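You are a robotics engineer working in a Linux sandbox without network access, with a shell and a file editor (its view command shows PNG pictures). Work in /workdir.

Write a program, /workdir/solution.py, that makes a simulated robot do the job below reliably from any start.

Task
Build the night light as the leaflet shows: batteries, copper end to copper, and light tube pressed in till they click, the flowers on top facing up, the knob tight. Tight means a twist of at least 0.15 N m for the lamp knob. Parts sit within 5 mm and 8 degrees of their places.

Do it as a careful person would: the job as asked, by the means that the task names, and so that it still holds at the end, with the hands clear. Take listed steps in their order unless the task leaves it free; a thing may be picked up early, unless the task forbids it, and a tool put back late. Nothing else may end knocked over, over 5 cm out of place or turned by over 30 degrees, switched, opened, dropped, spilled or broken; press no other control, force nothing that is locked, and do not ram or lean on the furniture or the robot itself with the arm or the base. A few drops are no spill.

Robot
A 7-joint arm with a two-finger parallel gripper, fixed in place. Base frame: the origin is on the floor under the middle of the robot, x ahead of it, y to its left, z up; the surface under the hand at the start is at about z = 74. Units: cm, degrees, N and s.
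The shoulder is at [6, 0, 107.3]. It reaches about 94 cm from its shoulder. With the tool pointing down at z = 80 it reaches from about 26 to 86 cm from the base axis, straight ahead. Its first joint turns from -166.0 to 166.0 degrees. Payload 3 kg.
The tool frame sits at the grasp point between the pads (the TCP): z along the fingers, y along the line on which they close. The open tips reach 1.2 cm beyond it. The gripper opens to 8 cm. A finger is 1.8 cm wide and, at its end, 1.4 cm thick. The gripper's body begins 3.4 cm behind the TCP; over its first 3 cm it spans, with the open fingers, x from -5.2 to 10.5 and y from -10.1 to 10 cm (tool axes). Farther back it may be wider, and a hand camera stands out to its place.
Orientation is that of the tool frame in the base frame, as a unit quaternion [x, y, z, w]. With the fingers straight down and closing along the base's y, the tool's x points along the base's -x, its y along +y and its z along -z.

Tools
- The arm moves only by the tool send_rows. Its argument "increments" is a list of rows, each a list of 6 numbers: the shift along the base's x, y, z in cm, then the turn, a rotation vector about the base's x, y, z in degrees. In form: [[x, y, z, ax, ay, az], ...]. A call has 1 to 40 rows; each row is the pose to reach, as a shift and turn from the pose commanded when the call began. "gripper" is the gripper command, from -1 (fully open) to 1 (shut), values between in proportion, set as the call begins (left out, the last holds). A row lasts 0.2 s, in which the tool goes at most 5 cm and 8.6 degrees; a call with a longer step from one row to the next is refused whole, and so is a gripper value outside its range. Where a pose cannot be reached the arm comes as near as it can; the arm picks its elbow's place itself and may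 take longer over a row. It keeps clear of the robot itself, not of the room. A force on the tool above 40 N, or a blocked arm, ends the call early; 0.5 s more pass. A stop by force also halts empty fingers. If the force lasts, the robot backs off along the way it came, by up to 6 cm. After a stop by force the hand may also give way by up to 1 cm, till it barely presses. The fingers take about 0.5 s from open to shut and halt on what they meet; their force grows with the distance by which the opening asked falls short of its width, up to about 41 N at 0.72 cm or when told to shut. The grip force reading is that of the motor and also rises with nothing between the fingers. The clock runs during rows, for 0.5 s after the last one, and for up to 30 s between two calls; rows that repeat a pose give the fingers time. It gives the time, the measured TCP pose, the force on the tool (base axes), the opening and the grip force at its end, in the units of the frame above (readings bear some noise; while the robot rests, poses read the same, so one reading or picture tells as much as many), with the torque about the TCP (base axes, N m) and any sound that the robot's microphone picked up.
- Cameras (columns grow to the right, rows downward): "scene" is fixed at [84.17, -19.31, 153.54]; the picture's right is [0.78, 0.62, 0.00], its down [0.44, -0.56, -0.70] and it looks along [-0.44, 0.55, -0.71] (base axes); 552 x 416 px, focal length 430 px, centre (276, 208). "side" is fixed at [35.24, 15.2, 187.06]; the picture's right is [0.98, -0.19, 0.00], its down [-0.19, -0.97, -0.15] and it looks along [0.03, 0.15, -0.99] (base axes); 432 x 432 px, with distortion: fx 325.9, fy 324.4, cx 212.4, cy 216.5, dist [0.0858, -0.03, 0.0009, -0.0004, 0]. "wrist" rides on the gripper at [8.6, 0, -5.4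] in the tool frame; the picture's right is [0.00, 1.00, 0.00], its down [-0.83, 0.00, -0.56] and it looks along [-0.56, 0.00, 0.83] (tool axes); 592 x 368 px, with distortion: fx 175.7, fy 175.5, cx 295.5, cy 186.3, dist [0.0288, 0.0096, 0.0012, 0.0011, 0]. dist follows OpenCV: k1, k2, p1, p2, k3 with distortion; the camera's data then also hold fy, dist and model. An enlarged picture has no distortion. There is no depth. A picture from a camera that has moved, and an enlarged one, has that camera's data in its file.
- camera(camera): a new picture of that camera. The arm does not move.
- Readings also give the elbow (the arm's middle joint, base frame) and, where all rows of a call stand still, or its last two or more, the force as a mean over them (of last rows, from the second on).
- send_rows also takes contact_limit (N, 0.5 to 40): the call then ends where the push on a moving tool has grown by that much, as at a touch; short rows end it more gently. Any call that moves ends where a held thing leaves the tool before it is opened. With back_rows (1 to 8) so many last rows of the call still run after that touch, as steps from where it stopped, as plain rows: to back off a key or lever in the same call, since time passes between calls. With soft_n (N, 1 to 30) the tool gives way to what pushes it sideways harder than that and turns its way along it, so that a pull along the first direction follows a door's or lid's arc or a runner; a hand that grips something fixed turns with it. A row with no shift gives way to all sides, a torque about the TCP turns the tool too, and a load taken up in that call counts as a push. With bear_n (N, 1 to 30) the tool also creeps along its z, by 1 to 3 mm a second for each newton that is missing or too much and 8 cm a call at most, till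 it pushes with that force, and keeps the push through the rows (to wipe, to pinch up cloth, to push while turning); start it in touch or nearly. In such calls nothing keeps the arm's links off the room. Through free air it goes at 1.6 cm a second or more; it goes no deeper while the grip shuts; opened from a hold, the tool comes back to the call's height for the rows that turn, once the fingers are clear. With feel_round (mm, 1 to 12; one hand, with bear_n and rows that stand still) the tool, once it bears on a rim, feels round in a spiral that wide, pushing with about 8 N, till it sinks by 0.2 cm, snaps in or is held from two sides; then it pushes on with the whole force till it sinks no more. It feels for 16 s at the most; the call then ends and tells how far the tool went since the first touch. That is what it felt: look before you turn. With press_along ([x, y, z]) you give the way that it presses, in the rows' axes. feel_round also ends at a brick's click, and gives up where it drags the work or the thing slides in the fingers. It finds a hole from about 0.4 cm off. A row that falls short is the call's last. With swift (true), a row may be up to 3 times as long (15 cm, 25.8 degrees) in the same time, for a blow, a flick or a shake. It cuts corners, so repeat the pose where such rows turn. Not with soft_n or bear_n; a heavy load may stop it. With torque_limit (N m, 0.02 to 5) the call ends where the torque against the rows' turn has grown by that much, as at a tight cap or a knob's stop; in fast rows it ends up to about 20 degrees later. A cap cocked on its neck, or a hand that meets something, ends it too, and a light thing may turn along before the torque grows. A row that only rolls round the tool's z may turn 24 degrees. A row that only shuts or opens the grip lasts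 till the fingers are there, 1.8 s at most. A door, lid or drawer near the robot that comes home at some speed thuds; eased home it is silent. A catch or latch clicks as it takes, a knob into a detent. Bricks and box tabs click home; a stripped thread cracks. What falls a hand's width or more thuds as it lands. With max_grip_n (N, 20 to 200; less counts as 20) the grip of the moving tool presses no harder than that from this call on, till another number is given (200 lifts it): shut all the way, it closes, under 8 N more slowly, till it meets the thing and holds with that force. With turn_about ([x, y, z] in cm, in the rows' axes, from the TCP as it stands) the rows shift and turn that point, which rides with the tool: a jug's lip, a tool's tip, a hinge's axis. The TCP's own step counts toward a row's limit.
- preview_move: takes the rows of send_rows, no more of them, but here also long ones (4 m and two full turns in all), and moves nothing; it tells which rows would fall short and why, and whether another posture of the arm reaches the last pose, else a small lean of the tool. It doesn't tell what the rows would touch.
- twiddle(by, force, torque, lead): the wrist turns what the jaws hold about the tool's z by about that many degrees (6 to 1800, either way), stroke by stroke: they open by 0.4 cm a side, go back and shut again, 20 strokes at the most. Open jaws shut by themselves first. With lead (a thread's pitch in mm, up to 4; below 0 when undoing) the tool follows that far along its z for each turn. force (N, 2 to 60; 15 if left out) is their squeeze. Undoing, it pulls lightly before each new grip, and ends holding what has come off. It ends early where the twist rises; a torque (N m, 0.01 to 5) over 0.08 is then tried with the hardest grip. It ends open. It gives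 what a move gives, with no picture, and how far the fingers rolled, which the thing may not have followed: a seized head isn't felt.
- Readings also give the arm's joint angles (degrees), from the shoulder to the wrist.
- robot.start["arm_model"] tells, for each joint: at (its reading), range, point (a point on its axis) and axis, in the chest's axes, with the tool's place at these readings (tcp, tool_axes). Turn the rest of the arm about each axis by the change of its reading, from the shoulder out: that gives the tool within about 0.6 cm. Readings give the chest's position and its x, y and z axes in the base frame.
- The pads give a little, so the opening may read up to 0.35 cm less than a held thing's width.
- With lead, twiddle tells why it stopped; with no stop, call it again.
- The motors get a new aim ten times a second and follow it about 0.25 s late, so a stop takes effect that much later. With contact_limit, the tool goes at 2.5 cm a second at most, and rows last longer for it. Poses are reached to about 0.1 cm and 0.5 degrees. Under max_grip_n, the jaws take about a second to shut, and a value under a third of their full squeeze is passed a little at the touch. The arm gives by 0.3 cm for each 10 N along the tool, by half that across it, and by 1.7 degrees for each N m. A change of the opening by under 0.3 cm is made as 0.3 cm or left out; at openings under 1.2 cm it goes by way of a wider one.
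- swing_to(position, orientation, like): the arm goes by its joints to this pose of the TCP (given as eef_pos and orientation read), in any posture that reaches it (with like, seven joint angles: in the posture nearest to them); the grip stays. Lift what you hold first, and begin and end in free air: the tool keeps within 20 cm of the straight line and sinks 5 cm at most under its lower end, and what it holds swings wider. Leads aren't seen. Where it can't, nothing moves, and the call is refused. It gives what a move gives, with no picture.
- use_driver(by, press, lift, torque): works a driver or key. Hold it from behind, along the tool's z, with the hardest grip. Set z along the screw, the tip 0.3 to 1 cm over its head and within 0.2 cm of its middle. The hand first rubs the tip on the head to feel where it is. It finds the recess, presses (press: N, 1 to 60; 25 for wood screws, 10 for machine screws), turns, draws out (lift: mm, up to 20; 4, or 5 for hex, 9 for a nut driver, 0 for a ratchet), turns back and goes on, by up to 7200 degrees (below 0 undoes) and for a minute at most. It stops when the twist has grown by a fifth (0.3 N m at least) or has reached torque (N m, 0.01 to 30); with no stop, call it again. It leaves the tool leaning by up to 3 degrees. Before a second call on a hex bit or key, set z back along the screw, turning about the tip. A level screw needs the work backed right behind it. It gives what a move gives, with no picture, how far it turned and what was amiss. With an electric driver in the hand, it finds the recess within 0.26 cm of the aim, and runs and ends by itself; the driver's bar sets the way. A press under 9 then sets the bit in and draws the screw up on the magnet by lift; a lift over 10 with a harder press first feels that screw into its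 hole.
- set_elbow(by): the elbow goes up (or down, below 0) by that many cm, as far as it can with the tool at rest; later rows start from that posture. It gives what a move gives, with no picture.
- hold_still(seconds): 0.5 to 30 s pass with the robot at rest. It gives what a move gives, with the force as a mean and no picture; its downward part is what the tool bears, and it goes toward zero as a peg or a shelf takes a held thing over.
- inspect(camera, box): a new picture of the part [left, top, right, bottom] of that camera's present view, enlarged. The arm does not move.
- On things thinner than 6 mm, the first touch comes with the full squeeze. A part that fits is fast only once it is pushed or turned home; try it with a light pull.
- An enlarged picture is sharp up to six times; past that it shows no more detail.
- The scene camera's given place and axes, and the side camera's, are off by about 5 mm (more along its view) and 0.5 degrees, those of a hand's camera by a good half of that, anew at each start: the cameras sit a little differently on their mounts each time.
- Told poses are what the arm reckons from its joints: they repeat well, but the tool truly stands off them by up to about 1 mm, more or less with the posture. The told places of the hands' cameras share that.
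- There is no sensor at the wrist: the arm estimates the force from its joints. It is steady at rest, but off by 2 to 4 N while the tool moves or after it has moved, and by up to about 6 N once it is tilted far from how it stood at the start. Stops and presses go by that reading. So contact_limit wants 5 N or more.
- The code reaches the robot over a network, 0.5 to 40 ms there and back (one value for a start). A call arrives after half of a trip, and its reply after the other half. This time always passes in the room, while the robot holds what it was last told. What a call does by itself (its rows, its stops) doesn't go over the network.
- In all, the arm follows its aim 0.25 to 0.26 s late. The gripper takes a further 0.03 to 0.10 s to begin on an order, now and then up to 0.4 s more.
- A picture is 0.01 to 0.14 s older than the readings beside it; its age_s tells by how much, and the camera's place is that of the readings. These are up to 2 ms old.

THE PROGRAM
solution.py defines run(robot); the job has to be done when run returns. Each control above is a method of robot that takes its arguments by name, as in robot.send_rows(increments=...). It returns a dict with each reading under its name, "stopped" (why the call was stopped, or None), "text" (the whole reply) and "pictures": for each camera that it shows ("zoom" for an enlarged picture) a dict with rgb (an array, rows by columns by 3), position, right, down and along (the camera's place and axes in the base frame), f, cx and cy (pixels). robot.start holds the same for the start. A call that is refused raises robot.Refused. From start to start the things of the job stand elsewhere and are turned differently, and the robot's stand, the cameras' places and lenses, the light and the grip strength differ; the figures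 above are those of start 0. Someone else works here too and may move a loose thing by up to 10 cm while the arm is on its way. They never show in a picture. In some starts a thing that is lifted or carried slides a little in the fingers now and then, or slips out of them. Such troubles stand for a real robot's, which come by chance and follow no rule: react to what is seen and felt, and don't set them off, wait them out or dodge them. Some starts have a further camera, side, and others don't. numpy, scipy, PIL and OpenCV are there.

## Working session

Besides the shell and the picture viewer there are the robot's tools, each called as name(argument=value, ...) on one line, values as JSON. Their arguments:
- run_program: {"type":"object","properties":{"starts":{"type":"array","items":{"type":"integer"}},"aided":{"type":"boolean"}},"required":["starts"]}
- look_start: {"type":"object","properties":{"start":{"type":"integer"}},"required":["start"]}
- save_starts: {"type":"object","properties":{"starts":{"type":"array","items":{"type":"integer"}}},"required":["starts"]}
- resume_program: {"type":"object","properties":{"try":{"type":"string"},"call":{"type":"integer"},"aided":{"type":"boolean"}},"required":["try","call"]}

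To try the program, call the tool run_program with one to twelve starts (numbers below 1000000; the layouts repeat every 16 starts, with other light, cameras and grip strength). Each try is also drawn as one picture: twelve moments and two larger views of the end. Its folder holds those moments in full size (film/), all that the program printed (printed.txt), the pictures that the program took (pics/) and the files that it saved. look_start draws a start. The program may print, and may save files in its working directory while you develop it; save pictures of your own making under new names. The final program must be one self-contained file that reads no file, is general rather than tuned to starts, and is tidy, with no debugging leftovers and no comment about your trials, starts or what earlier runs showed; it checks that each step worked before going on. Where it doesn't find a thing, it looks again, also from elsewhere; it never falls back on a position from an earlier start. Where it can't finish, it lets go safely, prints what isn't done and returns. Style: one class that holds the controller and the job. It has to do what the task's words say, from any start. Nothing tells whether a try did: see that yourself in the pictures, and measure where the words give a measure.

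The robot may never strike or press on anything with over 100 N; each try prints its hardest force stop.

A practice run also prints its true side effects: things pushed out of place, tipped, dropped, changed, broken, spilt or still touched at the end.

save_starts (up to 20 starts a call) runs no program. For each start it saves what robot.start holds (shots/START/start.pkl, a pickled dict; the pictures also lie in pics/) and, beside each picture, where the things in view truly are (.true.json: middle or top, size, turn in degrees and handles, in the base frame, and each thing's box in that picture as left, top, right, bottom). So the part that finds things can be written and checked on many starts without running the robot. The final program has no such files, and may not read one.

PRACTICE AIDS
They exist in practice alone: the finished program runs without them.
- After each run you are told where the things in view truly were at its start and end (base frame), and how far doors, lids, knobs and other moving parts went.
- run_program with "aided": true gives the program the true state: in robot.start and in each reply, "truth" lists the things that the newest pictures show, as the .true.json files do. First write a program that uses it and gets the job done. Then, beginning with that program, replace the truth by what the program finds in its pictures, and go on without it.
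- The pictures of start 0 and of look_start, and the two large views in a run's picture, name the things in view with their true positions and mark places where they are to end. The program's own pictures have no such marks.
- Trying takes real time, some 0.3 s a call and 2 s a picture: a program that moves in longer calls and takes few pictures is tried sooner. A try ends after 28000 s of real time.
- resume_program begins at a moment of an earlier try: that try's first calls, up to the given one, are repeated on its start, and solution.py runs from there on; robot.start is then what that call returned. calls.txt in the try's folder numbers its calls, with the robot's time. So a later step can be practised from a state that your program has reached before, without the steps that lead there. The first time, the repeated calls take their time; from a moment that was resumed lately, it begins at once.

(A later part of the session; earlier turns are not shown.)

```bash
cd /workdir; cat src/a_head.py src/b_parts.py
```

```text
"""Builds the night light: batteries, cover, light tube, five rings and discs, washer, knob.

Every part is found by its colour, measured by fitting its outline in enlarged pictures of the
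hand's camera, measured once more in the hand, and checked in its place before the next is fetched.
Lengths are cm, angles degrees, poses 4 x 4 matrices; a part's z is its axis of revolution.
"""
from contextlib import suppress
from itertools import chain, islice, product
from types import SimpleNamespace

import cv2
import numpy as np
from scipy.spatial.distance import cdist
from scipy.spatial.transform import Rotation

X, Y, Z = np.eye(3)
inv = np.linalg.inv

TABLE, MAT = 74.0, 74.8
SURE, PLAIN = 0.4, 0.62     # how sure a fit has to be to count, and to leave no doubt
KNOB_TORQUE = 0.25
STIFFNESS = 25.0            # of the arm, N per cm


# ---------------------------------------------------------------- geometry

def unit(v):
    v = np.asarray(v, float)
    return v / np.maximum(np.linalg.norm(v, axis=-1, keepdims=True), 1e-12)


def norm(v):
    return float(np.linalg.norm(v))


def angle(a, b):
    return float(np.degrees(np.arccos(np.clip(unit(a) @ unit(b), -1, 1))))


def heading(v):
    return float(np.degrees(np.arctan2(v[1], v[0])))


def turn(axis, degrees):
    return cv2.Rodrigues(unit(axis) * np.radians(degrees))[0]


def turn_onto(a, b):
    """The least rotation that takes the direction a to b."""
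    axis = np.cross(a, b)
    if norm(axis) < 1e-9:
        axis = np.cross(a, X if abs(unit(a)[0]) < 0.9 else Y)
    return turn(axis, angle(a, b))


def pose(rotation=None, place=(0, 0, 0)):
    T = np.eye(4)
    if rotation is not None:
        T[:3, :3] = rotation
    T[:3, 3] = place
    return T


def shifted(T, by):
    return pose(T[:3, :3], T[:3, 3] + by)


def nudged(T, x):
    """T shifted by x[:3] and turned by the rotation vector x[3:] (radians), in its own axes."""
    return T @ pose(cv2.Rodrigues(np.asarray(x[3:], float))[0], x[:3])


def carry(T, points):
    return np.asarray(points, float) @ T[:3, :3].T + T[:3, 3]


def circle(radius, height, count):
    a = np.linspace(0, 2 * np.pi, count, endpoint=False)
    return np.c_[radius * np.cos(a), radius * np.sin(a), np.full(count, height)]


def lattice(*sides):
    return np.array(list(product(*sides)), float)


def lines(segments, gap):
    """Points and tangents along straight edges."""
    runs = [np.linspace(a, b, int(norm(b - a) / gap) + 2) for a, b in np.array(segments, float)]
    return np.vstack(runs), np.vstack([np.tile(unit(run[1] - run[0]), (len(run), 1)) for run in runs])


def frame(y, z, place):
    """The pose with these y and z axes."""
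    return pose(np.column_stack([np.cross(y, z), y, z]), place)


def apart(A, B):
    """How far two poses are apart: the distance and the angle."""
    return norm(A[:3, 3] - B[:3, 3]), np.degrees(norm(cv2.Rodrigues(A[:3, :3] @ B[:3, :3].T)[0]))


def pointing_down(yaw):
    """The tool's axes with the fingers down and the hand's camera looking toward yaw."""
    return turn(Z, yaw) @ np.diag([-1.0, 1.0, -1.0])


# ---------------------------------------------------------------- the parts and the hand

def solid(*profile):
    """A solid of revolution. Corners are (radius, height, shows as a line), outer side going up."""
    corners = np.array(profile, float)
    rh = corners[:, :2]
    along = np.roll(rh, -1, axis=0) - rh
    low, high, radius = rh[:, 1].min(), rh[:, 1].max(), rh[:, 0].max()
    section = np.zeros((int((high - low) * 50) + 5, int(radius * 50) + 5), np.uint8)
    cv2.fillPoly(section, [np.round((rh - (0, low)) * 50 + (0, 2)).astype(np.int32)], 1)
    skin = [circle(r, h, max(1, int(9 * r))) for a, d in zip(rh, along)
            for r, h in a + np.outer(np.arange(0, 1, 0.7 / max(norm(d), 0.7)), d)]
    return SimpleNamespace(rh=rh, lined=corners[:, 2] > 0, normals=unit(np.c_[along[:, 1], -along[:, 0]]),
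                           low=low, high=high, radius=radius, skin=np.vstack(skin),
                           section=cv2.erode(section, np.ones((5, 5), np.uint8)))


RING = solid((0.85, -0.9, 1), (1.4, -0.88, 1), (1.4, 0.88, 1), (0.85, 0.9, 1), (0.75, 0.8, 1), (0.75, -0.8, 1))
BATTERY = solid((0, -2.5, 0), (0.7, -2.48, 1), (0.7, 0.9, 1), (0.7, 2.36, 1), (0, 2.38, 0))
COVER = solid((1.1, 0, 0), (5.9, 0, 0), (5.9, 2.1, 0), (5.83, 2.26, 0), (5.6, 2.36, 0), (1.8, 2.7, 0),
              (1.79, 3.82, 1), (1.1, 3.84, 1))
TUBE = solid((0, -12.4, 0), (0.5, -12.4, 0), (0.5, -11.2, 0), (1.3, -11.2, 0), (1.3, -11.0, 1), (0.7, -11.0, 1),
             (0.7, -1.7, 1), (0.7, -0.5, 0), (0.38, 0, 1), (0, 0, 0))
DISC = solid((0.75, -0.06, 1), (6.0, -0.06, 1), (6.0, 0.06, 1), (0.75, 0.06, 1))
WASHER = solid((0.8, -0.1, 1), (1.5, -0.1, 1), (1.5, 0.1, 1), (0.8, 0.1, 1))
KNOB = solid((0.7, -1.0, 1), (1.39, -1.0, 1), (1.39, 0.85, 0), (1.3, 0.95, 1), (0, 0.95, 0), (0, 0.6, 0), (0.7, 0.6, 0))
FOOT = solid((0, 0, 0), (6.1, 0, 0), (6.1, 1.55, 0), (1.05, 1.6, 0), (1.05, 5.48, 1), (0.7, 5.5, 1), (0.53, 5.33, 1),
             (0.53, 4.2, 0), (0, 4.2, 0))

CLIP_EDGES = [((s * xa, ya, 1.8), (s * xb, yb, 1.8)) for s in (-1, 1) for xa, ya, xb, yb in (
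    (2.25, -2.7, 2.25, 2.7), (4.35, -2.7, 4.35, 2.7), (2.35, -2.82, 4.25, -2.82), (2.35, 2.82, 4.25, 2.82))]


def lies(level, *tilts):
    """Ways to lie, each a rotation and the level of the coloured spot; tilts are (degrees, directions)."""
    return [(turn(Z, 360 * k / count) @ turn(Y, tilt), level) for tilt, count in tilts for k in range(count)]


def band(radius, *heights):
    return np.vstack([circle(radius, h, 10) for h in heights])


def kind(shape, colours, radius, anchor, ways, patches, **rest):
    """A kind of part. It is spotted as a patch of these colours and radius, round the height anchor on its axis.

    patches are points that must show certain colours; a disc's back has the colour back. It may be off its ways to
    lie by tilt and spin. The pads take it at the height grip, where it is width wide, and reach depth beyond.
    two_faced parts fit either way up; one that slides lies free on the table.
    """
    return SimpleNamespace(**{**dict(shape=shape, colours=colours, radius=radius, anchor=anchor * Z, ways=ways,
                                     patches=patches, segments=(), tilt=10, spin=0.01, grip=0.0, depth=0.6,
                                     width=2 * shape.radius, two_faced=False, slides=False, back=None), **rest})


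RING_COLOURS = ("red", "orange", "yellow", "green", "blue")
KINDS = {
    "foot": kind(FOOT, "black", 5.8, 1.6, [(turn(Z, a), 75.6) for a in range(0, 360, 8)],
                 [(circle(5.4, 1.6, 24), "black"), (lattice((-3.6, -3, 3, 3.6), (-2.2, -1, 0, 1, 2.2), (1.8,)), "grey azure"),
                  (lattice((-3.3, 3.3), (3.3, 3.55, 3.8), (1.6,)), "red copper")],
                 segments=CLIP_EDGES, tilt=0.01, spin=6),
    "battery": kind(BATTERY, "azure", 0.9, -0.8, lies(75.4, (90, 24)),
                    [(band(0.3, -2, -1.2, -0.4, 0.3), "azure"), (band(0.3, 1.4, 2), "copper")], depth=0.25, slides=True),
    "cover": kind(COVER, "white", 5.6, 2.0, lies(76.7, (0, 1), (7, 4)), [(band(4, 2.3), "grey"), (band(5.3, 1.2), "grey")],
                  tilt=5, grip=3.3, depth=0.5, width=3.55),
    "tube": kind(TUBE, "brass", 0.8, -0.9, lies(86.6, (0, 1)) + lies(75.5, (93, 36)),
                 [(band(0.3, -0.5, -1.2), "brass copper"), (band(0.3, -3, -5, -7, -9), "grey")], tilt=3, grip=-3.1, width=1.4),
    "washer": kind(WASHER, "red", 1.4, 0, lies(75.9, (0, 1)) + lies(74.9, (0, 1)) + lies(75.4, (30, 4)),
                   [(circle(1.15, 0, 20), "red")], tilt=6, depth=0.45, two_faced=True),
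    "knob": kind(KNOB, "black", 1.4, 0, lies(75.7, (0, 1), (24, 4), (90, 6)), [(band(1.0, -0.6, 0.6), "black")],
                 grip=0.1, slides=True),
    "disc": kind(DISC, "red", 5.5, 0, lies(74.9, (0, 1), (10, 6)), [(band(5, 0), "red"), (band(2.5, 0), "red")],
                 tilt=4, depth=3.3, two_faced=True),
    "flower disc": kind(DISC, "black violet green", 5.5, 0, lies(74.9, (0, 1), (10, 6)),
                        [(band(5.5, 0), "black violet green")], tilt=4, depth=2.1, back="red"),
    **{f"{colour} ring": kind(RING, colour, 1.4, 0, lies(75.5, (0, 1), (24, 5), (90, 5)),
                              [(band(1.1, -0.6, 0.6), colour)], two_faced=True, slides=True) for colour in RING_COLOURS}}


def step(name, kind, height, rest=0.0):
    """A step of the leaflet: the part's place is at height over the foot's bottom; it first comes to rest above that."""
    return SimpleNamespace(name=name, sort=kind, kind=KINDS[kind], height=height, rest=rest)


STEPS = [step("first battery", "battery", 2.58, 0.8), step("second battery", "battery", 2.58, 0.8),
         step("cover", "cover", 1.6), step("tube", "tube", 16.75, 0.1),
         *(part for k, colour in enumerate(RING_COLOURS) for part in (
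             step(f"{colour} ring", f"{colour} ring", 6.66 + 1.92 * k),
             step(f"mirror disc {k + 1}", "disc", 7.62 + 1.92 * k) if k < 4 else step("flower disc", "flower disc", 15.3))),
         step("washer", "washer", 15.46), step("knob", "knob", 16.58, 0.8)]
STEP = {part.name: part for part in STEPS}
DISCS = [part.name for part in STEPS if part.kind.shape is DISC]


def lamp_kind(count):
    """The lamp as it shows after that many steps: its top wide part and what stands on that."""
    if count < 3:
        return KINDS["foot"]
    wide = max(i for i in range(count) if STEPS[i].kind.shape.radius > 5)
    base, top = STEPS[wide].kind, STEPS[wide].height + STEPS[wide].kind.shape.high
    if base.shape is COVER:
        profile = [(0, 0, 0), (6.1, 0, 0), (6.1, 1.55, 0)] + [(r, h + 1.6, r < 1.795) for r, h in COVER.rh[1:-1]]
    else:
        profile = [(0, top - 0.12, 0), (6, top - 0.12, 0), (6, top, 1)]
    for part in STEPS[wide + 1:count]:
        radius, height = (1.3, 5.75) if part.sort == "tube" else (part.kind.shape.radius, part.height + part.kind.shape.high)
        profile, top = profile + [(radius, top, 1), (radius, height, 1)], height
    if count == 3:
        profile += [(1.05, 5.45, 1), (1.05, 5.5, 1), (0.7, 5.5, 1), (0.53, 5.33, 1), (0.53, 4.2, 0), (0, 4.2, 0)]
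    elif top < 16:
        profile += [(0.7, top, 1), (0.7, max(15.05, top + 0.01), 1), (0.7, 16.25, 0), (0.38, 16.75, 1), (0, 16.75, 0)]
    else:
        profile += [(0, top, 0)]
    anchor = STEPS[wide].height + base.anchor[2]
    return kind(solid(*profile), base.colours, base.radius, anchor, lies(TABLE + anchor, (0, 1)),
                [(points + STEPS[wide].height * Z, colours) for points, colours in base.patches], tilt=0.01)


# The leaflet's board: its frame has its origin amid the lower edge, y up the page and z toward the reader.
LEAFLET = np.array([(-21, 0, -0.5), (21, 32.3, 0)])
LEAFLET_LEAN = turn(X, 55)
DISC_LEVEL, DISC_SPACING = 81.2, 5.6

# The hand's camera in the tool frame, as it is told; the true one is measured against the pads.
MOUNT = pose(np.array([[0, -0.8269, -0.5624], [1, 0, 0], [0, -0.5624, 0.8269]]), (8.6, 0, -5.43))

PAD_EDGES = [((0.875, 4.948, -0.5), (0.875, 4.948, 0.65)), ((0.875, 5.435, -0.5), (0.875, 5.435, 0.65)),
             ((0.8, 4.82, -0.63), (-0.7, 4.82, -0.63)), ((0.875, 4.85, 0.927), (0.875, 4.1, 0.907)),
             ((-0.875, 4.75, -0.605), (-0.875, 4.1, -0.605))]

FINGER = [((-0.9, 0, -0.6), (0.9, 1.47, 1.2)), ((-1.0, 0.9, -1.0), (1.0, 1.72, -0.6)),
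          ((-1.05, 0.9, -1.5), (1.05, 2.1, -1.0)), ((-1.2, 1.2, -3.4), (1.2, 2.7, -1.5))]
BODY = [((-2.2, -10.2, -6), (2.2, 10.2, -3.4)), ((-3.2, -10.3, -11.5), (3.2, 10.3, -6)),
        ((-5.4, -1.8, -8.5), (-3, 1.8, -4.5)), ((-4.6, -9.3, -16), (4.6, 10, -11)),
        ((3, -0.7, -10), (8, 0.7, -6.3)), ((7, -1.5, -8.6), (10.8, 1.5, -4.8))]


def bounds(shape):
    return np.array([(-shape.radius, -shape.radius, shape.low), (shape.radius, shape.radius, shape.high)])


def hand_boxes(width):
    """Boxes (low corner, high corner) in the tool frame: eight for the fingers, then the body's."""
    right = np.array(FINGER, float) + (0, width / 2, 0)
    left = np.sort(right * (1, -1, 1), axis=1)
    return np.concatenate([right, left, BODY])
```

```bash
cd /workdir; cat src/c_vision.py src/d_find.py
```

```text
# ---------------------------------------------------------------- pictures

def make_view(picture, fix, gain):
    """A picture with its camera; fix corrects the camera's told pose, gain its colour cast."""
    told = pose(np.column_stack([picture["right"], picture["down"], picture["along"]]), picture["position"])
    rgb = cv2.GaussianBlur(np.asarray(picture["rgb"], np.float32) / 255, (0, 0), 0.8)
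    rgb = np.clip(rgb * np.float32(gain), 0, 1)
    return SimpleNamespace(
        rgb=rgb, lab=cv2.cvtColor(rgb, cv2.COLOR_RGB2Lab),
        pose=told @ fix, told=told, screens=[], size=np.array(rgb.shape[1::-1]),
        f=np.array([picture["f"], picture.get("fy", picture["f"])]),
        centre=np.array([picture["cx"], picture["cy"]]) - 0.5,
        dist=np.asarray(picture.get("dist", np.zeros(5)), float))


def project(view, points):
    q = (np.asarray(points, float) - view.pose[:3, 3]) @ view.pose[:3, :3]
    xy = np.clip(q[..., :2] / np.maximum(q[..., 2:], 1e-3), -5, 5)
    if view.dist.any():
        k1, k2, p1, p2, k3 = view.dist
        x, y = xy[..., 0], xy[..., 1]
        r2 = x * x + y * y
        g = 1 + r2 * (k1 + r2 * (k2 + r2 * k3))
        xy = np.stack([x * g + 2 * p1 * x * y + p2 * (r2 + 2 * x * x),
                       y * g + p1 * (r2 + 2 * y * y) + 2 * p2 * x * y], axis=-1)
    return xy * view.f + view.centre


def rays(view, pixels):
    xy = (np.asarray(pixels, float).reshape(-1, 2) - view.centre) / view.f
    if view.dist.any():
        xy = cv2.undistortPoints(xy[:, None], np.eye(3), view.dist)[:, 0]
    return unit(np.c_[xy, np.ones(len(xy))] @ view.pose[:3, :3].T)


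def at_height(view, pixel, z):
    eye, ray = view.pose[:3, 3], rays(view, pixel)[0]
    return eye + ray * (z - eye[2]) / min(ray[2], -1e-3)


def pixels_per_cm(view, point):
    return view.f[0] / max((point - view.pose[:3, 3]) @ view.pose[:3, 2], 1.0)


def sample(image, pixels):
    p = np.asarray(pixels, np.float32)
    return cv2.remap(image, p[..., 0], p[..., 1], cv2.INTER_LINEAR, borderMode=cv2.BORDER_REPLICATE)


def in_sight(view, points):
    """Which points lie in the picture and aren't behind one of its screens (the hand, the leaflet)."""
    uv = project(view, points)
    seen = np.all((uv > 3) & (uv < view.size - 4), axis=-1)
    for T, boxes in view.screens:
        eye = carry(inv(T), view.pose[:3, 3])
        way = carry(inv(T), points) - eye + 1e-9
        for low, high in boxes:
            a, b = (low - eye) / way, (high - eye) / way
            enter, leave = np.minimum(a, b).max(-1), np.maximum(a, b).min(-1)
            seen &= ~((enter < leave) & (enter < 0.995) & (leave > 0))
    return seen


def colour_gain(picture):
    """The gains that make the pale things in a picture (floor, wall, paper, fingers) grey."""
    rgb, gain = np.asarray(picture["rgb"], float)[::3, ::3].reshape(-1, 3) + 1, np.ones(3)
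    for most in (0.28, 0.16, 0.1):
        top, least = (rgb * gain).max(1), (rgb * gain).min(1)
        pale = rgb[(top - least < most * top) & (top > 90) & (rgb.max(1) < 250)]
        if len(pale) > 200:
            gain = np.median(pale.mean(1, keepdims=True) / pale, axis=0)
    return gain


# hue from, hue to, saturation from, saturation to, value from, value to
COLOURS = {
    "red": (-22, 15, 0.2, 1, 0.12, 1), "orange": (15, 37, 0.54, 1, 0.2, 1), "yellow": (42, 72, 0.25, 1, 0.25, 1),
    "green": (90, 165, 0.2, 1, 0.1, 1), "blue": (214, 250, 0.33, 1, 0.1, 1), "azure": (192, 219, 0.38, 1, 0.15, 1),
    "copper": (10, 34, 0.45, 1, 0.2, 1), "brass": (35, 58, 0.5, 1, 0.15, 1), "wood": (20, 42, 0.2, 0.6, 0.2, 1),
    "black": (0, 360, 0, 0.4, 0, 0.4), "grey": (0, 360, 0, 0.2, 0.38, 1), "white": (0, 360, 0, 0.15, 0.5, 1),
    "violet": (255, 325, 0.12, 1, 0.25, 1)}


def coloured(view, pixels, colours):
    """1 where the picture has one of the colours at these pixels (rows by columns by 2)."""
    h, s, v = np.moveaxis(cv2.cvtColor(sample(view.rgb, pixels), cv2.COLOR_RGB2HSV), -1, 0)
    mask = np.zeros(h.shape, bool)
    for h0, h1, s0, s1, v0, v1 in (COLOURS[colour] for colour in colours.split()):
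        mask |= ((h - h0) % 360 <= h1 - h0) & (s >= s0) & (s <= s1) & (v >= v0) & (v <= v1)
    return mask.astype(np.float32)


def share(view, points, colours):
    """The share of the points in sight that have one of the colours, for each row of points."""
    rows = points.reshape(-1, *points.shape[-2:])
    seen = in_sight(view, rows)
    shares = (coloured(view, project(view, rows), colours) * seen).sum(1) / np.maximum(seen.sum(1), 0.3 * seen.shape[1])
    return shares.reshape(points.shape[:-2])


def spots(view, middle, half, colours, radius):
    """Places on the level of middle, best first, where a patch has the colours and its surround hasn't."""
    cell = max(half / 120, radius / 7)
    a = np.arange(-half, half, cell)
    grid = middle + np.stack([*np.meshgrid(a, a), np.zeros((len(a), len(a)))], axis=-1)
    mask = coloured(view, project(view, grid), colours) * in_sight(view, grid)
    a = cell * np.arange(-int((1.5 * radius + 2) / cell), int((1.5 * radius + 2) / cell) + 1)
    r = np.hypot(*np.meshgrid(a, a))
    core, rim = (r <= radius).astype(np.float32), ((r > 1.25 * radius + 0.9) & (r <= a[-1])).astype(np.float32)
    worth = cv2.filter2D(mask, -1, core / core.sum() - 1.3 * rim / rim.sum(), borderType=cv2.BORDER_CONSTANT)
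    found = []
    while len(found) < 5 and worth.max() > 0.22:
        peak = grid[np.unravel_index(worth.argmax(), worth.shape)]
        near = np.linalg.norm(grid - peak, axis=-1) < 2 * radius + 0.5
        found.append(grid[near & (worth > 0.85 * worth.max())].mean(0))
        worth[near] = 0
    return found


# ---------------------------------------------------------------- fitting outlines

def outline(shape, T, view):
    """Points and tangents, in the solid's frame, of the edges that it shows to the camera."""
    eye = carry(inv(T), view.pose[:3, 3])
    gap = max(0.13, shape.radius / 16)
    points, tangents = [], []
    for i, (r, h) in enumerate(shape.rh):
        if r > 0:
            out = circle(1, 0, int(np.clip(6.3 * r / gap, 30, 100)))
            before, after = (nr * (out @ eye - r) + nh * (eye[2] - h) > 0 for nr, nh in shape.normals[[i - 1, i]])
            out = out[(before != after) | (before & shape.lined[i])]
            points.append(out * r + h * Z)
            tangents.append(np.cross(Z, out))
        (nr, nh), (r2, h2) = shape.normals[i], shape.rh[(i + 1) % len(shape.rh)]
        cosine = (nr * r - nh * (eye[2] - h)) / (nr * np.hypot(*eye[:2]) + 1e-9)
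        if nr > 0.1 and abs(cosine) < 1 and h2 - h > 0.3:
            count = int(np.clip((h2 - h) / gap, 3, 40))
            s = (np.arange(count)[:, None] + 0.5) / count
            for a in np.arctan2(eye[1], eye[0]) + np.arccos(cosine) * np.array([-1, 1]):
                out = np.array([np.cos(a), np.sin(a), 0])
                start, end = out * r + h * Z, out * r2 + h2 * Z
                points.append(start + s * (end - start))
                tangents.append(np.tile(unit(end - start), (count, 1)))
    points, tangents = np.vstack(points), np.vstack(tangents)
    steps = np.geomspace(0.1, 2 * shape.radius + shape.high - shape.low, 24)
    walk = points[:, None] + steps[:, None] * unit(eye - points)[:, None]
    cells = np.stack([np.hypot(walk[..., 0], walk[..., 1]) * 50, (walk[..., 2] - shape.low) * 50 + 2], axis=-1)
    keep = ~sample(shape.section, cells).any(axis=1) & in_sight(view, carry(T, points))
    return points[keep], tangents[keep]


def snap(view, points, tangents, reach):
    """The picture's edge across each expected edge point: its pixel, its normal and its clearness."""
    uv = project(view, points)
    along = unit(project(view, points + 0.01 * tangents) - uv)
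    across = np.c_[-along[:, 1], along[:, 0]]
    steps = np.arange(-np.ceil(reach) - 2, np.ceil(reach) + 2.5)
    line = uv[:, None] + steps[:, None] * across[:, None]
    profile = sum(sample(view.lab, line + k * along[:, None]) for k in (-1.5, 0, 1.5)) / 3
    slope = np.linalg.norm(profile[:, 2:] - profile[:, :-2], axis=2)
    mid = slope[:, 1:-1]
    peak = (mid >= slope[:, :-2]) & (mid > slope[:, 2:])
    i, k = np.arange(len(uv)), (peak * mid / (mid + 8) * np.exp(-0.7 * (steps[2:-2] / reach) ** 2)).argmax(1)
    a, b, c = slope[i, k], slope[i, k + 1], slope[i, k + 2]
    offset = steps[k + 2] + np.clip(0.5 * (a - c) / np.minimum(a - 2 * b + c, -1e-6), -0.5, 0.5)
    return uv + offset[:, None] * across, across, peak[i, k] * b ** 2 / (b ** 2 + 9)


def fit(views, edges, start, spread, reach, rounds=8):
    """Moves a thing from the pose start till its edges lie on those of the views.

    edges(T, view) gives its edge points and tangents. spread is how far it may be off along and
    about its own axes, reach how far (cm) its edges may be. Returns the pose and the share of its
    edges that were met.
    """
    x, spread = np.zeros(6), np.r_[spread[:3], np.radians(spread[3:])]
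    for part in np.r_[np.linspace(0, 1, rounds - 1), 1]:
        T = nudged(start, x)
        trials = [nudged(start, x + 1e-3 * step) for step in np.diag(spread)]
        rows = []
        for view in views:
            points, tangents = edges(T, view)
            if len(points) < 8:
                continue
            world = carry(T, points)
            scale = pixels_per_cm(view, world.mean(0))
            close = max(1.5, 0.04 * scale)
            span = close * max(reach * scale / close, 1) ** (1 - part)
            found, across, clear = snap(view, world, tangents @ T[:3, :3].T, span)
            uv = project(view, world)
            slopes = [np.sum((project(view, carry(t, points)) - uv) * across, 1) * 1e3 for t in trials]
            rows.append(np.c_[np.column_stack(slopes) / span, np.sum((uv - found) * across, 1) / span, clear])
        if not rows:
            return start, 0.0
        rows = np.vstack(rows)
        J, miss, clear = rows[:, :6], rows[:, 6], rows[:, 7]
        step = np.zeros(6)
        for width in (1.0, 0.6, 0.4, 0.4):
            weight = clear / (1 + ((miss + J @ step) / width) ** 2) ** 2
            step = -np.linalg.solve(J.T @ (weight[:, None] * J) + np.eye(6), J.T @ (weight * miss) + x / spread)
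        x = x + step * spread
    return nudged(start, x), float(np.mean(clear * np.exp(-((miss + J @ step) / 0.8) ** 2)))


def best_fit(views, edges, starts, spread, reach):
    """The best of the fits from several starting poses."""
    rough = sorted((fit(views, edges, T, spread, reach, 6) for T in starts), key=lambda f: -f[1])
    return max((fit(views, edges, T, spread, reach / 2) for T, _ in rough[:3]), key=lambda f: f[1])


def edges_of(shape, offset=np.eye(4), segments=()):
    """The edge function of a solid that stands at offset in the fitted frame, and of further straight edges."""
    def edges(T, view):
        points, tangents = outline(shape, T @ offset, view)
        points, tangents = carry(offset, points), tangents @ offset[:3, :3].T
        if len(segments):
            more, along = lines(segments, 0.2)
            seen = in_sight(view, carry(T, more))
            points, tangents = np.vstack([points, more[seen]]), np.vstack([tangents, along[seen]])
        return points, tangents
    return edges




# ---------------------------------------------------------------- finding things

def camera_fix(view):
    """How the hand's camera truly sits, from a view of the open pads, and how well their edges were met."""
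    edges = np.array(PAD_EDGES)
    model = lines(carry(inv(MOUNT), np.vstack([edges, edges * (1, -1, 1)])), 0.06)
    starts = [nudged(view.told, [*by, 0, 0, 0]) for by in lattice((-0.3, 0, 0.3), (-0.3, 0, 0.3), (-0.6, 0, 0.6))]
    T, score = best_fit([view], lambda T, view: model, starts, [0.3, 0.3, 0.4, 0.2, 0.2, 0.2], 0.25)
    return inv(T) @ view.told, score


def colour_match(view, kind, T):
    """How well the part's colours show where they should; a disc that is seen edge-on shows none."""
    facing = unit(view.pose[:3, 3] - T[:3, 3]) @ T[:3, 2]
    if kind.shape is DISC and abs(facing) < 0.2:
        return 1.0
    shares = [share(view, carry(T, points), kind.back if kind.back and facing < 0 else colours) for points, colours in kind.patches]
    return float(np.mean(np.minimum(1.0, np.array(shares) / 0.6)) ** 2)


def spill(view, kind, T):
    """The share of the part's colour just outside its outline."""
    hull = cv2.convexHull(project(view, carry(T, kind.shape.skin)).astype(np.float32))[:, 0]
    around = np.vstack([hull + k * (np.roll(hull, 1, axis=0) - hull) for k in (0, 0.25, 0.5, 0.75)])
    around += unit(around - around.mean(0)) * 0.35 * pixels_per_cm(view, T[:3, 3])
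    return float(coloured(view, around[None], kind.colours).mean())


def measure(views, kind, starts, slack=0.5):
    """The part's pose near one of the starting poses, and how sure that is (0 to 1)."""
    spread = [slack, slack, slack, kind.tilt, kind.tilt, kind.spin]
    T, score = best_fit(views, edges_of(kind.shape, segments=kind.segments), starts, spread, slack * (0.8 + kind.radius / 6))
    return T, score * max(colour_match(view, kind, T) for view in views)


def recognise(view, kind, spot):
    """The pose of a part of this kind whose colour shows at the spot, and how sure that is."""
    ways, found = [(R, level) for R, level in kind.ways if abs(level - spot[2]) < 3], []
    for tried in (4, 1) if len(ways) > 12 else (12,):
        starts = [pose(R, at_height(view, project(view, spot), level) - R @ kind.anchor) for R, level in ways]
        starts.sort(key=lambda T: -sum(share(view, carry(T, points), colours) for points, colours in kind.patches))
        T, sure = measure([view], kind, starts[:tried])
        found.append((T, sure * (1 - 0.6 * spill(view, kind, T))))
        spot = carry(T, kind.anchor)
        if not 0.15 < sure < PLAIN:
            break
    return max(found, key=lambda f: f[1])


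def find_leaflet(view, foot):
    """The leaflet's board, which leans back behind the foot: no wood on it, and wood along its lower edges."""
    page = lattice(np.linspace(-20, 20, 9), (1, 6), (0,))
    around = np.vstack([lattice(np.linspace(-20, 20, 9), (-1.2,), (0,)), lattice((-22.2, 22.2), (1, 3, 5, 7), (0,))])
    poses = np.array([pose(turn(Z, heading(foot) - 90 + yaw), [*foot[:2], TABLE]) @ pose(LEAFLET_LEAN, (side, back, 0))
                      for yaw, side, back in product(range(-30, 31, 3), range(-24, 25, 2), np.arange(9, 30, 1.2))])
    on, beside = (points @ poses[:, :3, :3].transpose(0, 2, 1) + poses[:, None, :3, 3] for points in (page, around))
    worth = share(view, beside, "wood") * share(view, on, "grey black")
    return poses[worth.argmax()], float(worth.max())


def rack_discs(rack):
    """The five discs' poses; the rack's frame lies amid the mirror discs, with z toward the front."""
    return [rack @ pose(None, (1.5 - k) * DISC_SPACING * Z) for k in range(5)]


def find_rack(view, middle):
    """The rack's frame, from the red that its four mirror discs show, and how well they cover it."""
    pixels = np.stack(np.meshgrid(*(np.arange(n) for n in view.size)), axis=-1)
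    red = cv2.morphologyEx(coloured(view, pixels, "red").astype(np.uint8), cv2.MORPH_OPEN, np.ones((2, 2)))
    labels, stats = cv2.connectedComponentsWithStats(cv2.dilate(red, np.ones((15, 15))))[1:3]
    if len(stats) < 2:
        return None, 0.0
    red = (red > 0) & (labels == 1 + stats[1:, cv2.CC_STAT_AREA].argmax())
    centre, tried = at_height(view, pixels[red].mean(0), DISC_LEVEL), []
    for bearing in heading(middle) + np.arange(-60, 61, 4):
        rack = frame(Z, -turn(Z, bearing)[:, 0], centre)
        for _ in range(4):
            drawn = np.zeros(red.shape, np.uint8)
            for disc in rack_discs(rack)[:4]:
                cv2.fillPoly(drawn, [np.round(project(view, carry(disc, circle(6, 0, 24)))).astype(np.int32)], 1)
            if drawn.any():
                tried.append((rack, float((red & (drawn > 0)).sum() / (red | (drawn > 0)).sum())))
                rack = shifted(rack, centre - at_height(view, pixels[drawn > 0].mean(0), DISC_LEVEL))
    return max(tried, key=lambda t: t[1], default=(None, 0.0))


def rack_edges(rack, view):
    """The upper rims of the five discs, in the rack's frame."""
    rim = circle(6, 0, 60)
    rim = rim[rim[:, 1] > -1]
    points = np.vstack([carry(disc, rim) for disc in rack_discs(np.eye(4))])
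    seen = in_sight(view, carry(rack, points))
    return points[seen], np.tile(np.cross(Z, rim / 6), (5, 1))[seen]


def leaning(T):
    """Poses near T of a disc that stands in its slot: rolled along it, and leaning either way."""
    across = unit(T[:3, 2] * (1, 1, 0))
    along, foot = np.cross(Z, across), T[:3, 3] - 6 * unit(Z - T[:3, 2] * T[2, 2])
    for roll, lean in product((-2.4, -1.2, 0, 1.2, 2.4), (-16, -8, 0, 8, 16)):
        up = turn(along, lean) @ Z
        yield frame(up, turn(along, lean) @ across, foot + roll * along + 6 * up)


def rim_tangent(centre, side):
    """Where the hand's camera sees a held disc's rim end, and the rim's outward normal there (tool frame)."""
    way = (centre - MOUNT[:3, 3]) * (1, 0, 1)
    out = turn(Y, side * (90 + np.degrees(np.arcsin(6 / norm(way))))) @ unit(way)
    return centre + 6 * out, out


def rim_overshoot(view, tool, end, out):
    """How far beyond end the thin line of an edge-on rim runs, or None.

    Before its end the line has two edges and nothing crosses it; at the end an edge crosses it, and its own stop.
    """
    def edges(axis, by, contrast):
        change = np.linalg.norm(np.roll(strip, by, axis) - np.roll(strip, -by, axis), axis=2) ** 3
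        return change / (change + contrast ** 3)

    def traced(image, rows, bends):
        return np.array([np.roll(image, (row, bend), (0, 1)) for row, bend in zip(rows, bends)])

    along, across = np.arange(-3.5, 2.4, 0.025), np.arange(-0.48, 0.48, 0.02)
    strip = sample(view.lab, project(view, carry(tool, end + along[:, None, None] * out + across[:, None] * Y)))
    left, right, crossing = np.roll(edges(1, 1, 6), 3, 1), np.roll(edges(1, 1, 6), -3, 1), edges(0, 2, 8)
    line = np.minimum(left, right) / 2 + (left + right) / 4
    eye, rows = carry(inv(tool), view.pose[:3, 3]), np.arange(3, 60)
    nearer = np.sqrt(12 * 0.025 * rows)
    bends = np.round(eye[1] * nearer / (norm(end - eye) - nearer) / 0.02).astype(int)
    before, after = traced(line, rows, bends), traced(line, range(-8, -2), [0] * 6)
    worth = (before.mean(0) + before[:7].mean(0)) / 2 * (1 - after.mean(0)) * crossing
    worth = (worth * (1 - 0.6 * traced(crossing, rows[2:], bends[2:]).max(0)))[50:-10, 19:30].max(1)
    best = (worth * (1 + 0.6 * np.exp(-(along[50:-10] / 0.3) ** 2))).argmax()
    return along[50 + best] if worth[best] > 0.15 else None
```

```bash
cd /workdir; cat src/e_arm.py src/f_plan.py; cat dev.py devsol.py lg.sh fits.py off.py
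```

```text
# ---------------------------------------------------------------- the arm

def arm_of(start):
    model = start["arm_model"]
    chest = pose(np.transpose(start["chest axes"]), start["chest position"])
    axes = Rotation.from_matrix(np.transpose(model["tool_axes"])).as_matrix()
    return SimpleNamespace(at=np.array(model["at"]), range=np.array(model["range"]), points=carry(chest, model["point"]),
                           axes=unit(np.array(model["axis"]) @ chest[:3, :3].T), tool=chest @ pose(axes, model["tcp"]))


def arm_at(arm, joints):
    """The tool's pose at these joint angles, and a point and the direction of each joint's axis."""
    turns = Rotation.from_rotvec(arm.axes * np.radians(joints - arm.at)[:, None]).as_matrix()
    R, t, points, axes = np.eye(3), np.zeros(3), np.zeros((7, 3)), np.zeros((7, 3))
    for i, step in enumerate(turns):
        points[i], axes[i] = R @ arm.points[i] + t, R @ arm.axes[i]
        R = R @ step
        t = points[i] - R @ arm.points[i]
    return pose(R, t) @ arm.tool, points, axes


def in_reach(arm, goal):
    """Whether the arm is long enough for the tool to have this pose."""
    shoulder, elbow, wrist = carry(inv(goal), arm.points[0]), arm.points[3], carry(inv(arm.tool), arm.points[5])
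    length = norm(elbow - arm.points[0]) + norm(elbow - arm.points[5])
    return np.hypot(norm(shoulder[:2]) - norm(wrist[:2]), shoulder[2] - wrist[2]) < length - 0.6


def joints_for(arm, goal, joints=None):
    """Joint angles that reach goal with the elbow up and well within their ranges, or None."""
    if not in_reach(arm, goal):
        return None
    low, high = arm.range[:, 0] + 6, arm.range[:, 1] - 6
    low[3], high[3] = 42, min(high[3], 162)
    fresh = joints is None
    if fresh:
        bearing = heading(goal[:3, 3] - 20 * goal[:3, 2] - arm.points[0])
        sideways = goal[:3, 2] @ turn(Z, bearing)[:, 1]
        joints = np.array([bearing, 25, 0, 105, 90 * sideways, 50 + 25 * abs(sideways), 0])
        T = arm_at(arm, joints)[0]
        across = turn_onto(T[:3, 2], goal[:3, 2]) @ T[:3, :2]
        joints[6] = (heading(goal[:3, 0] @ across) - low[6] + 22) % 360 + low[6] - 22
    joints = np.clip(joints, low, high)
    for _ in range(30):
        T, points, axes = arm_at(arm, joints)
        miss = np.r_[(goal[:3, 3] - T[:3, 3]) / 30, cv2.Rodrigues(goal[:3, :3] @ T[:3, :3].T)[0][:, 0]]
        if norm(miss) < 1e-3:
            return joints
        J = np.vstack([np.cross(axes, T[:3, 3] - points).T / 30, axes.T])
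        free = np.where((joints <= low) | (joints >= high), 0.02, 1.0) * (1, 1, 0.15, 1, 1, 1, 1)
        step = free * (J.T @ np.linalg.solve((J * free) @ J.T + 1e-4 * np.eye(6), miss))
        joints = np.clip(joints + np.degrees(step) / max(1, 2.5 * norm(step)), low, high)
    return None


def arm_balls(arm, joints):
    """Middles and radii of balls that cover the forearm and the wrist."""
    tool, points, axes = arm_at(arm, joints)
    elbow, wrist, forearm, side = points[3], points[5], axes[4], axes[5]
    links = [(elbow, wrist, 6.0), (wrist + 7.5 * side, wrist + 4 * side - 18 * forearm, 5.7),
             (wrist, carry(tool, -21 * Z), 5.7), (carry(tool, -25 * Z), carry(tool, -13 * Z), 5.2)]
    return np.vstack([np.c_[np.linspace(a, b, 6), np.full(6, radius)] for a, b, radius in links])


def strain(arm, joints):
    """How awkward a posture is: elbow aside, arm stretched, or a joint near its end."""
    spare = np.minimum(joints - arm.range[:, 0], arm.range[:, 1] - joints)
    return abs(joints[2]) / 20 + max(0, 62 - joints[3]) / 15 + np.maximum(0, 25 - spare).sum() / 15


# ---------------------------------------------------------------- room to move

def box_gap(points, T, boxes):
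    """The least distance (5 at most) from the points to boxes that stand in the frame T; below 0 within them."""
    local = (points - T[:3, 3]) @ T[:3, :3]
    local = local[np.all((local > boxes[:, 0].min(0) - 5) & (local < boxes[:, 1].max(0) + 5), axis=1)]
    out = np.maximum(boxes[:, :1] - local, local - boxes[:, 1:])
    clear = np.maximum(out, 0)
    gap = np.sqrt(np.einsum("ijk,ijk->ij", clear, clear).min(initial=25))
    return float(gap if gap > 0 else out.max(-1).min())


def part_gap(points, T, shape):
    """The least distance from the points to the cylinder round a part."""
    x, y, z = carry(inv(T), points).T
    beyond = np.maximum(np.maximum(shape.low - z, z - shape.high), 0)
    return float(np.hypot(np.maximum(np.hypot(x, y) - shape.radius, 0), beyond).min(initial=5))


def arm_gap(points, arm, joints):
    balls = arm_balls(arm, joints)
    return float(min((cdist(points, balls[:, :3]) - balls[:, 3]).min(initial=5), (balls[:, 2] - balls[:, 3]).min() - MAT))


def lowest(T, boxes):
    return float(T[2, 3] + (boxes * T[2, :3]).min(1).sum(1).min())


def within(points, place, distance):
    return points[np.linalg.norm(points - place, axis=1) < distance]


def hidden(points, tool, place, margin=1.6):
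    """Whether some of the points stand between the hand's camera and the place."""
    way = (tool @ MOUNT)[:3, 3] - place
    along = (points - place) @ unit(way)
    aside = np.linalg.norm(points - place - along[:, None] * unit(way), axis=1)
    return bool(np.any((along > 1.5) & (along < norm(way)) & (aside < margin)))


def backed(tool, by):
    return shifted(tool, -by * tool[:3, 2])


def span(kind, in_hand):
    """How far the part keeps the pads apart, held by its faces or by its sides."""
    return kind.shape.high - kind.shape.low if abs(in_hand[1, 2]) > 0.7 else kind.width


def squared(kind, in_hand):
    """The part's pose in the tool frame once the pads have squared it and drawn it to their middle."""
    middle = carry(in_hand, kind.grip * Z)
    axis = np.sign(in_hand[1, 2]) * Y if abs(in_hand[1, 2]) > 0.7 else unit(in_hand[:3, 2] * (1, 0, 1))
    R = turn_onto(in_hand[:3, 2], axis) @ in_hand[:3, :3]
    return pose(R, middle * (1, 0, 1) - R @ (kind.grip * Z))


def grip_depth(kind):
    """How far beyond the TCP the gripped point of the part's axis lies."""
    return (kind.shape.radius if kind.shape is DISC else 0) + 1.2 - kind.depth


JITTERS = np.random.default_rng(0).uniform((-0.25, -0.15, -0.3, -0.05, -0.05, -0.09), (0.25, 0.15, 0, 0.05, 0.05, 0.09), (300, 6))


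def grasps(kind, T):
    """Ways to take the part from above, the plainest first: how awkward each is, the tool's pose and its opening.

    In the awkward ones the closing pads tip the part a little, or push it to their middle.
    """
    axis, middle, ways = T[:3, 2], carry(T, kind.grip * Z), []
    if kind.shape is DISC or kind.shape is BATTERY:
        level = unit(axis * (1, 1, 1 if kind.shape is DISC else 0.5))
        ways += [(abs(pitch) / 15, y, turn(y, pitch) @ unit(y * y[2] - Z)) for y in (level, -level) for pitch in range(-48, 49, 6)]
    if kind.shape is not DISC:
        up = axis if axis[2] > 0 else -axis
        across = unit(np.cross(up, Z)) if up[2] < 0.99 else T[:3, 0]
        for spin in range(0, 360, 10):
            y = turn(up, spin) @ across
            for pitch in range(-135, 136, 5):
                z = turn(y, pitch) @ -up
                if z[2] < -0.65:
                    ways.append((min(abs(pitch), angle(z, -Z) + 10) / 15 + 0.4 * (pitch % 10 + spin % 20 > 0), y, z))
    radius = kind.shape.radius if kind.shape is DISC else 0
    variants = list(product((0, -7, 7, -14, 14), (0, -2, 2)[:1 + 2 * kind.slides], (1.8, 0.8)))
    extras = [abs(roll) / 4 + 1.2 * abs(aside) + 0.8 * (spare < 1) for roll, aside, spare in variants]
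    costs = np.add.outer([way[0] for way in ways], extras)
    for i, k in zip(*np.unravel_index(np.argsort(costs, axis=None), costs.shape)):
        (_, y, z), (roll, aside, spare) = ways[i], variants[k]
        tool, pivot = frame(y, z, middle + aside * y - grip_depth(kind) * z), middle - radius * Z
        R = turn(tool[:3, 0], roll)
        tool = pose(R, pivot - R @ pivot) @ tool
        opening = span(kind, inv(tool) @ T) + 2 * abs(aside) + (4 * radius + 2) * np.sin(np.radians(abs(roll))) + spare
        if opening <= 8 and tool[2, 2] < -0.65:
            yield costs[i, k], tool, max(1.3, opening)


def berth(seats, entry, **rest):
    """Where a part may be put: poses that are all the same to it, and heights above them.

    At entry the part comes level with what stands round, at mouth it may meet a rim, and at rest it comes to rest.
    From highest down it may be let go, and if it sticks below enough it is in. The tool's z rises by steepest at most.
    The part may have to be held by_faces, and aside from the berth for the camera to see that.
    """
    return SimpleNamespace(**{**dict(seats=seats, entry=entry, mouth=entry, rest=0.0, highest=0.3, enough=0.0,
                                     steepest=0.3, by_faces=False, aside=0.0), **rest})


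def overlooking(berth, tool):
    """The pose from which the berth is measured before the part goes in with the tool at that pose."""
    return shifted(tool, (berth.entry + 5) * Z - berth.aside * unit(tool[:3, 0] * (1, 1, 0)))


def spun(T, two_faced=False, step=10):
    return [T @ pose(turn(Z, spin) @ turn(X, flip)) for flip in (0, 180)[:1 + two_faced] for spin in range(0, 360, step)]


def berth_in_lamp(part, lamp, built):
    """The part's place in the lamp; built are the poses of the parts that are there already."""
    if part.sort == "battery":
        clips = [side for side in (-1, 1) if not (built and built[0][0, 3] * side > 0)]
        seats = [T for side in clips for T in spun(lamp @ pose(turn(X, -90), (3.3 * side, 0, part.height)), step=5)]
        return berth(seats, 3.6, mouth=1.6, rest=part.rest, highest=part.rest, steepest=-0.9, by_faces=True)
    seats = spun(lamp @ pose(None, part.height * Z), part.kind.two_faced)
    entry = (5.5 if len(built) < 4 else 16.75) - part.kind.shape.low - part.height
    if len(built) < 4 or part.rest:
        return berth(seats, entry, rest=part.rest, highest=part.rest, aside=7.0 * (part.sort == "cover"))
    return berth(seats, entry, highest=entry - 0.45, enough=entry - 1.2)


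def berth_at_home(kind, home):
    """The slot, stand or peg that a part came in. A disc may reach its bottom early, having slid in the fingers."""
    seats = spun(home, kind.two_faced, 4)
    if kind.shape is DISC:
        return berth(seats, 1.6 + kind.depth, enough=kind.depth, steepest=-0.6)
    return berth(seats, 1.4, highest=0.6, enough=0.6)


def berth_on_table(kind, place, tilt):
    """A free place on the table, with the part's axis tilted from the upright by that much."""
    ways = [turn(Z, yaw) @ turn(Y, tilt) for yaw in range(0, 360, 45 if tilt else 360)]
    height = TABLE - (kind.shape.skin @ ways[0][2]).min()
    return berth([T for R in ways for T in spun(pose(R, [*place[:2], height]), kind.two_faced, 15)], 2.0, mouth=0.0, enough=0.8, steepest=-0.6)
"""Development wrapper: logs calls, saves fits as overlays, snapshots the state for resuming."""
import sys, os, pickle, time, traceback, shutil, copy
sys.path.insert(0,'/workdir')
import numpy as np, cv2
import job
from job import *
np.set_printoptions(precision=2,suppress=True,linewidth=170)
LOG=None
def log(*a):
    print(*a,file=LOG,flush=True)
def draw(view,pts,col=(0,255,0),im=None):
    im=(view.rgb*255).astype('u1').copy() if im is None else im
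    for u in project(view,pts):
        if np.all(np.abs(u)<5000): cv2.circle(im,(int(u[0]*16),int(u[1]*16)),10,col,-1,cv2.LINE_AA,4)
    return im
def brief(a):
    o={}
    for k,v in a.items():
        if k=='increments': o['n']=len(v); o['to']=np.round(v[-1],2).tolist()
        elif k in('orientation',): pass
        elif isinstance(v,(list,tuple,np.ndarray)): o[k]=np.round(v,0 if k in('like','box') else 1).tolist()
        else: o[k]=round(v,2) if isinstance(v,float) else v
    return ' '.join(f'{k}={v}' for k,v in o.items())
class Proxy:
    def __init__(s,robot,first=0):
        s.r=robot; s.n=first; s.start=robot.start; s.Refused=robot.Refused; s.replies=[]; s.truth=[]; s.cpu=time.process_time()
    def __getattr__(s,name):
        def f(**a):
            cpu=time.process_time()-s.cpu
            try: r=getattr(s.r,name)(**a)
            except s.Refused as e:
                log(f'   -- {name} {brief(a)} REFUSED {e}'); s.replies.append((name,a,str(e))); s.cpu=time.process_time(); raise
            s.n+=1; s.replies.append((name,a,r))
            if r.get('truth'): s.truth=r['truth']
            if name in('camera','inspect'): log(f'{s.n:4d} t={r.get("time")} cpu={cpu:.1f} {name} {brief(a)}')
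            else:
                extra=' '.join(l for l in r['text'].split('\n') if l.startswith(('heard','fingers rolled','strokes')) or 'reach' in l)
                log(f'{s.n:4d} t={r["time"]} cpu={cpu:.1f} {name} {brief(a)} -> p={r["eef_pos"]} F={r["force"]} w={r["width"]} {(r["stopped"] or "")[:90]} {extra[:150]}')
            s.cpu=time.process_time()
            return r
        return f
FITS=[0,0]
def patch(proxy,pics=True):
    orig=job.best_fit
    def best_fit(views,edges,starts,spread,reach):
        T,score=orig(views,edges,starts,spread,reach)
        FITS[1]=FITS[1]+1 if FITS[0]==proxy.n else 0; FITS[0]=proxy.n
        who=sys._getframe(1).f_code.co_name
        log(f'       fit{FITS[1]} {who} score {score:.2f} at {T[:3,3]} axis {T[:3,2]}')
        if pics:
            im=draw(views[0],carry(T,edges(T,views[0])[0]))
            cv2.putText(im,f'{proxy.n}.{FITS[1]} {who} {score:.2f}',(4,16),0,.55,(255,0,255),2)
            cv2.imwrite(f'fits/{proxy.n:04d}_{FITS[1]}.jpg',im[...,::-1],[1,88])
        return T,score
    job.best_fit=best_fit
    om=job.measure
    def measure(*a,**k):
        T,sure=om(*a,**k); log(f'       measure sure {sure:.2f}'); return T,sure
    job.measure=measure
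NAMES={'battery':'lamp battery','cover':'battery cover','tube':'light tube','disc':'mirror disc','flower disc':'flower disc','knob':'lamp knob'}
def versus(proxy,sort,T):
    if sort=='foot': name,p='lamp foot',T[:3,3]
    else:
        sh=KINDS[sort].shape; name=NAMES.get(sort,sort); p=carry(T,(sh.low+sh.high)/2*Z)
    c=[t for t in proxy.truth if name in t['name']]
    if not c: return ''
    t=min(c,key=lambda t:norm(np.array(t['centre'])-p))
    return f" | ERR {p-t['centre']} truth yaw {t['yaw']} tilt {t['tilt']}"
class Dev(NightLight):
    stop_after=None
    def snapshot(s,tag):
        d={k:v for k,v in s.__dict__.items() if k not in('robot',)}
        d['reading']={k:v for k,v in s.reading.items() if k!='pictures'}
        d['held']=s.held and s.held.name
        pickle.dump(d,open(f'state/{s.robot.n}.pkl','wb')); log(f'=== {tag} (state {s.robot.n})')
    def remember(s,name,T):
        super().remember(name,T); T=s.loose[name]
        log(f'     remember {name} {T[:3,3]} axis {T[:3,2]}'+versus(s.robot,STEP[name].sort,T))
    def measure_lamp(s,*a,**k):
        v=super().measure_lamp(*a,**k); log(f'     lamp {"ok" if v else "NOT"} {s.lamp[:3,3]} yaw {heading(s.lamp[:3,0]):.1f} tilt {angle(s.lamp[:3,2],Z):.2f}'+versus(s.robot,'foot',s.lamp)); return v
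    def measure_held(s,*a,**k):
        d=super().measure_held(*a,**k); T=s.tool@s.in_hand
        log(f'     held {s.held.name} moved {d and round(d,2)} in_hand {s.in_hand[:3,3]} axis {s.in_hand[:3,2]}'+versus(s.robot,s.held.sort,T)); return d
    def do(s,part,*a,**k):
        s.snapshot('do '+part.name)
        if s.stop_after is not None and len(s.built)>=s.stop_after: raise KeyboardInterrupt
        try: return super().do(part,*a,**k)
        except RuntimeError as e: log('!!!',part.name,e); raise
    def lower(s,plan,sway):
        r=super().lower(plan,sway); log(f'     lowered {r} sway {sway} left {(s.tool-plan.tool)[2,3]:.2f} release {plan.release:.2f} entry {plan.berth.entry:.2f}'); return r
    def recover(s):
        s.snapshot('recover')
        try: return super().recover()
        except RuntimeError as e: log('!!! recover',e); raise
    def survey(s):
        if not getattr(s,'resumed',False): super().survey()
def main(robot,resume=None,stop_after=None,script=None):
    global LOG
    LOG=open('log.txt','w'); os.makedirs('fits',exist_ok=True); os.makedirs('state',exist_ok=True)
    shutil.copy(job.__file__,'job_used.py')
    proxy=Proxy(robot,resume[1] if resume else 0); patch(proxy)
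    if resume:
        s=Dev.__new__(Dev); fresh=dict(robot.start); 
        if 'arm_model' not in fresh:
            z=pickle.load(open('/workdir/shots/0/start.pkl','rb')); proxy.start={**z,**fresh}
        s.__init__(proxy)
        s.__dict__.update(pickle.load(open(f'/workdir/runs/{resume[0]}/state/{resume[1]}.pkl','rb')))
        s.held=s.held and STEP[s.held]; s.resumed=True
    else: s=Dev(proxy)
    s.stop_after=stop_after
    try: script(s) if script else s.build()
    except KeyboardInterrupt: print('stopped as asked')
    except Exception:
        tb=traceback.format_exc(); log(tb); print(tb[-900:])
    finally:
        pickle.dump((dict(proxy.start),proxy.replies),open('replies.pkl','wb')); print('calls',proxy.n,'time',s.reading['time'])
import sys
sys.path.insert(0,'/workdir')
import dev
def run(robot):
    dev.main(robot)
# lg.sh RUN from to : compact log of calls from..to
awk -v a=$2 -v b=$3 '/^ *[0-9]+ t=/{n=$1} n>=a&&n<=b' runs/$1/log.txt | grep -v "measure sure" | sed -e 's/ cpu=[0-9.]*//; s/t=None //; s/camera=wrist//; s/send_rows/rows/; s/position=//; s/, /,/g; s/  */ /g; s/\.0\([],]\)/\1/g; s/; the commanded.*//; s/box=.*//' | cut -c1-${4:-170}
"""python3 fits.py RUN a b c-d ... : overlays (or raw pictures) of these calls -> a.png"""
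import sys,glob,cv2,show
run=sys.argv[1] if '/' in sys.argv[1] else 'runs/'+sys.argv[1]
ims=[]
def R():
    import off; return off.replies(run.split('/')[-1])
for a in sys.argv[2:]:
    if '.' in a:
        n,k=a.split('.'); fs=[f'{run}/fits/{int(n):04d}_{k}.jpg']
    elif a.startswith('r'): fs=[int(a[1:])]
    else:
        lo,hi=(a.split('-')*2)[:2] if '-' in a else (a,a); fs=[]
        for n in range(int(lo),int(hi)+1):
            fs+=sorted(glob.glob(f'{run}/fits/{n:04d}_*.jpg')) or ([n] if n in R() and R()[n][2].get('pictures') else [])
    for f in fs:
        if isinstance(f,int): im=list(R()[f][2]['pictures'].values())[0]['rgb'].copy(); cv2.putText(im,str(f),(4,16),0,.55,(255,0,255),2)
        else: im=cv2.imread(f)[...,::-1].copy()
        ims.append(im)
n=len(ims); show.tile(ims,1 if n==1 else 2 if n<=4 else 3 if n<=12 else 4,'a.png',1 if n<=4 else .75 if n<=12 else .56); print(n)
"""offline helpers"""
import sys,pickle,glob
sys.path.insert(0,'/workdir')
from job import *
import job,show
from dev import draw
np.set_printoptions(precision=2,suppress=True,linewidth=170)
def state(run,n=None):
    if n is None: n=max(int(f.split('/')[-1][:-4]) for f in glob.glob(f'/workdir/runs/{run}/state/*.pkl'))
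    s=NightLight.__new__(NightLight); z=pickle.load(open('/workdir/shots/0/start.pkl','rb'))
    s.__init__(SimpleNamespace(start=z))
    s.__dict__.update(pickle.load(open(f'/workdir/runs/{run}/state/{n}.pkl','rb'))); s.held=s.held and STEP[s.held]; return s
_R={}
def replies(run):
    if run not in _R:
        st,R=pickle.load(open(f'/workdir/runs/{run}/replies.pkl','rb')); R=[r for r in R if not isinstance(r[2],str)]
        first=int([l for l in open(f'/workdir/runs/{run}/log.txt') if ' t=' in l[:8]][0].split()[0])
        _R[run]={first+i:r for i,r in enumerate(R)}
    return _R[run]
def reading(run,n):
    R=replies(run)
    while 'eef_pos' not in R[n][2]: n-=1
    return R[n][2]
def view(run,n,s):
    P=list(replies(run)[n][2]['pictures'].values())[0]; v=make_view(P,s.fix,s.gain)
    v.screens.append((v.told@inv(MOUNT),hand_boxes(reading(run,n)['width'])[:10])); return v
```

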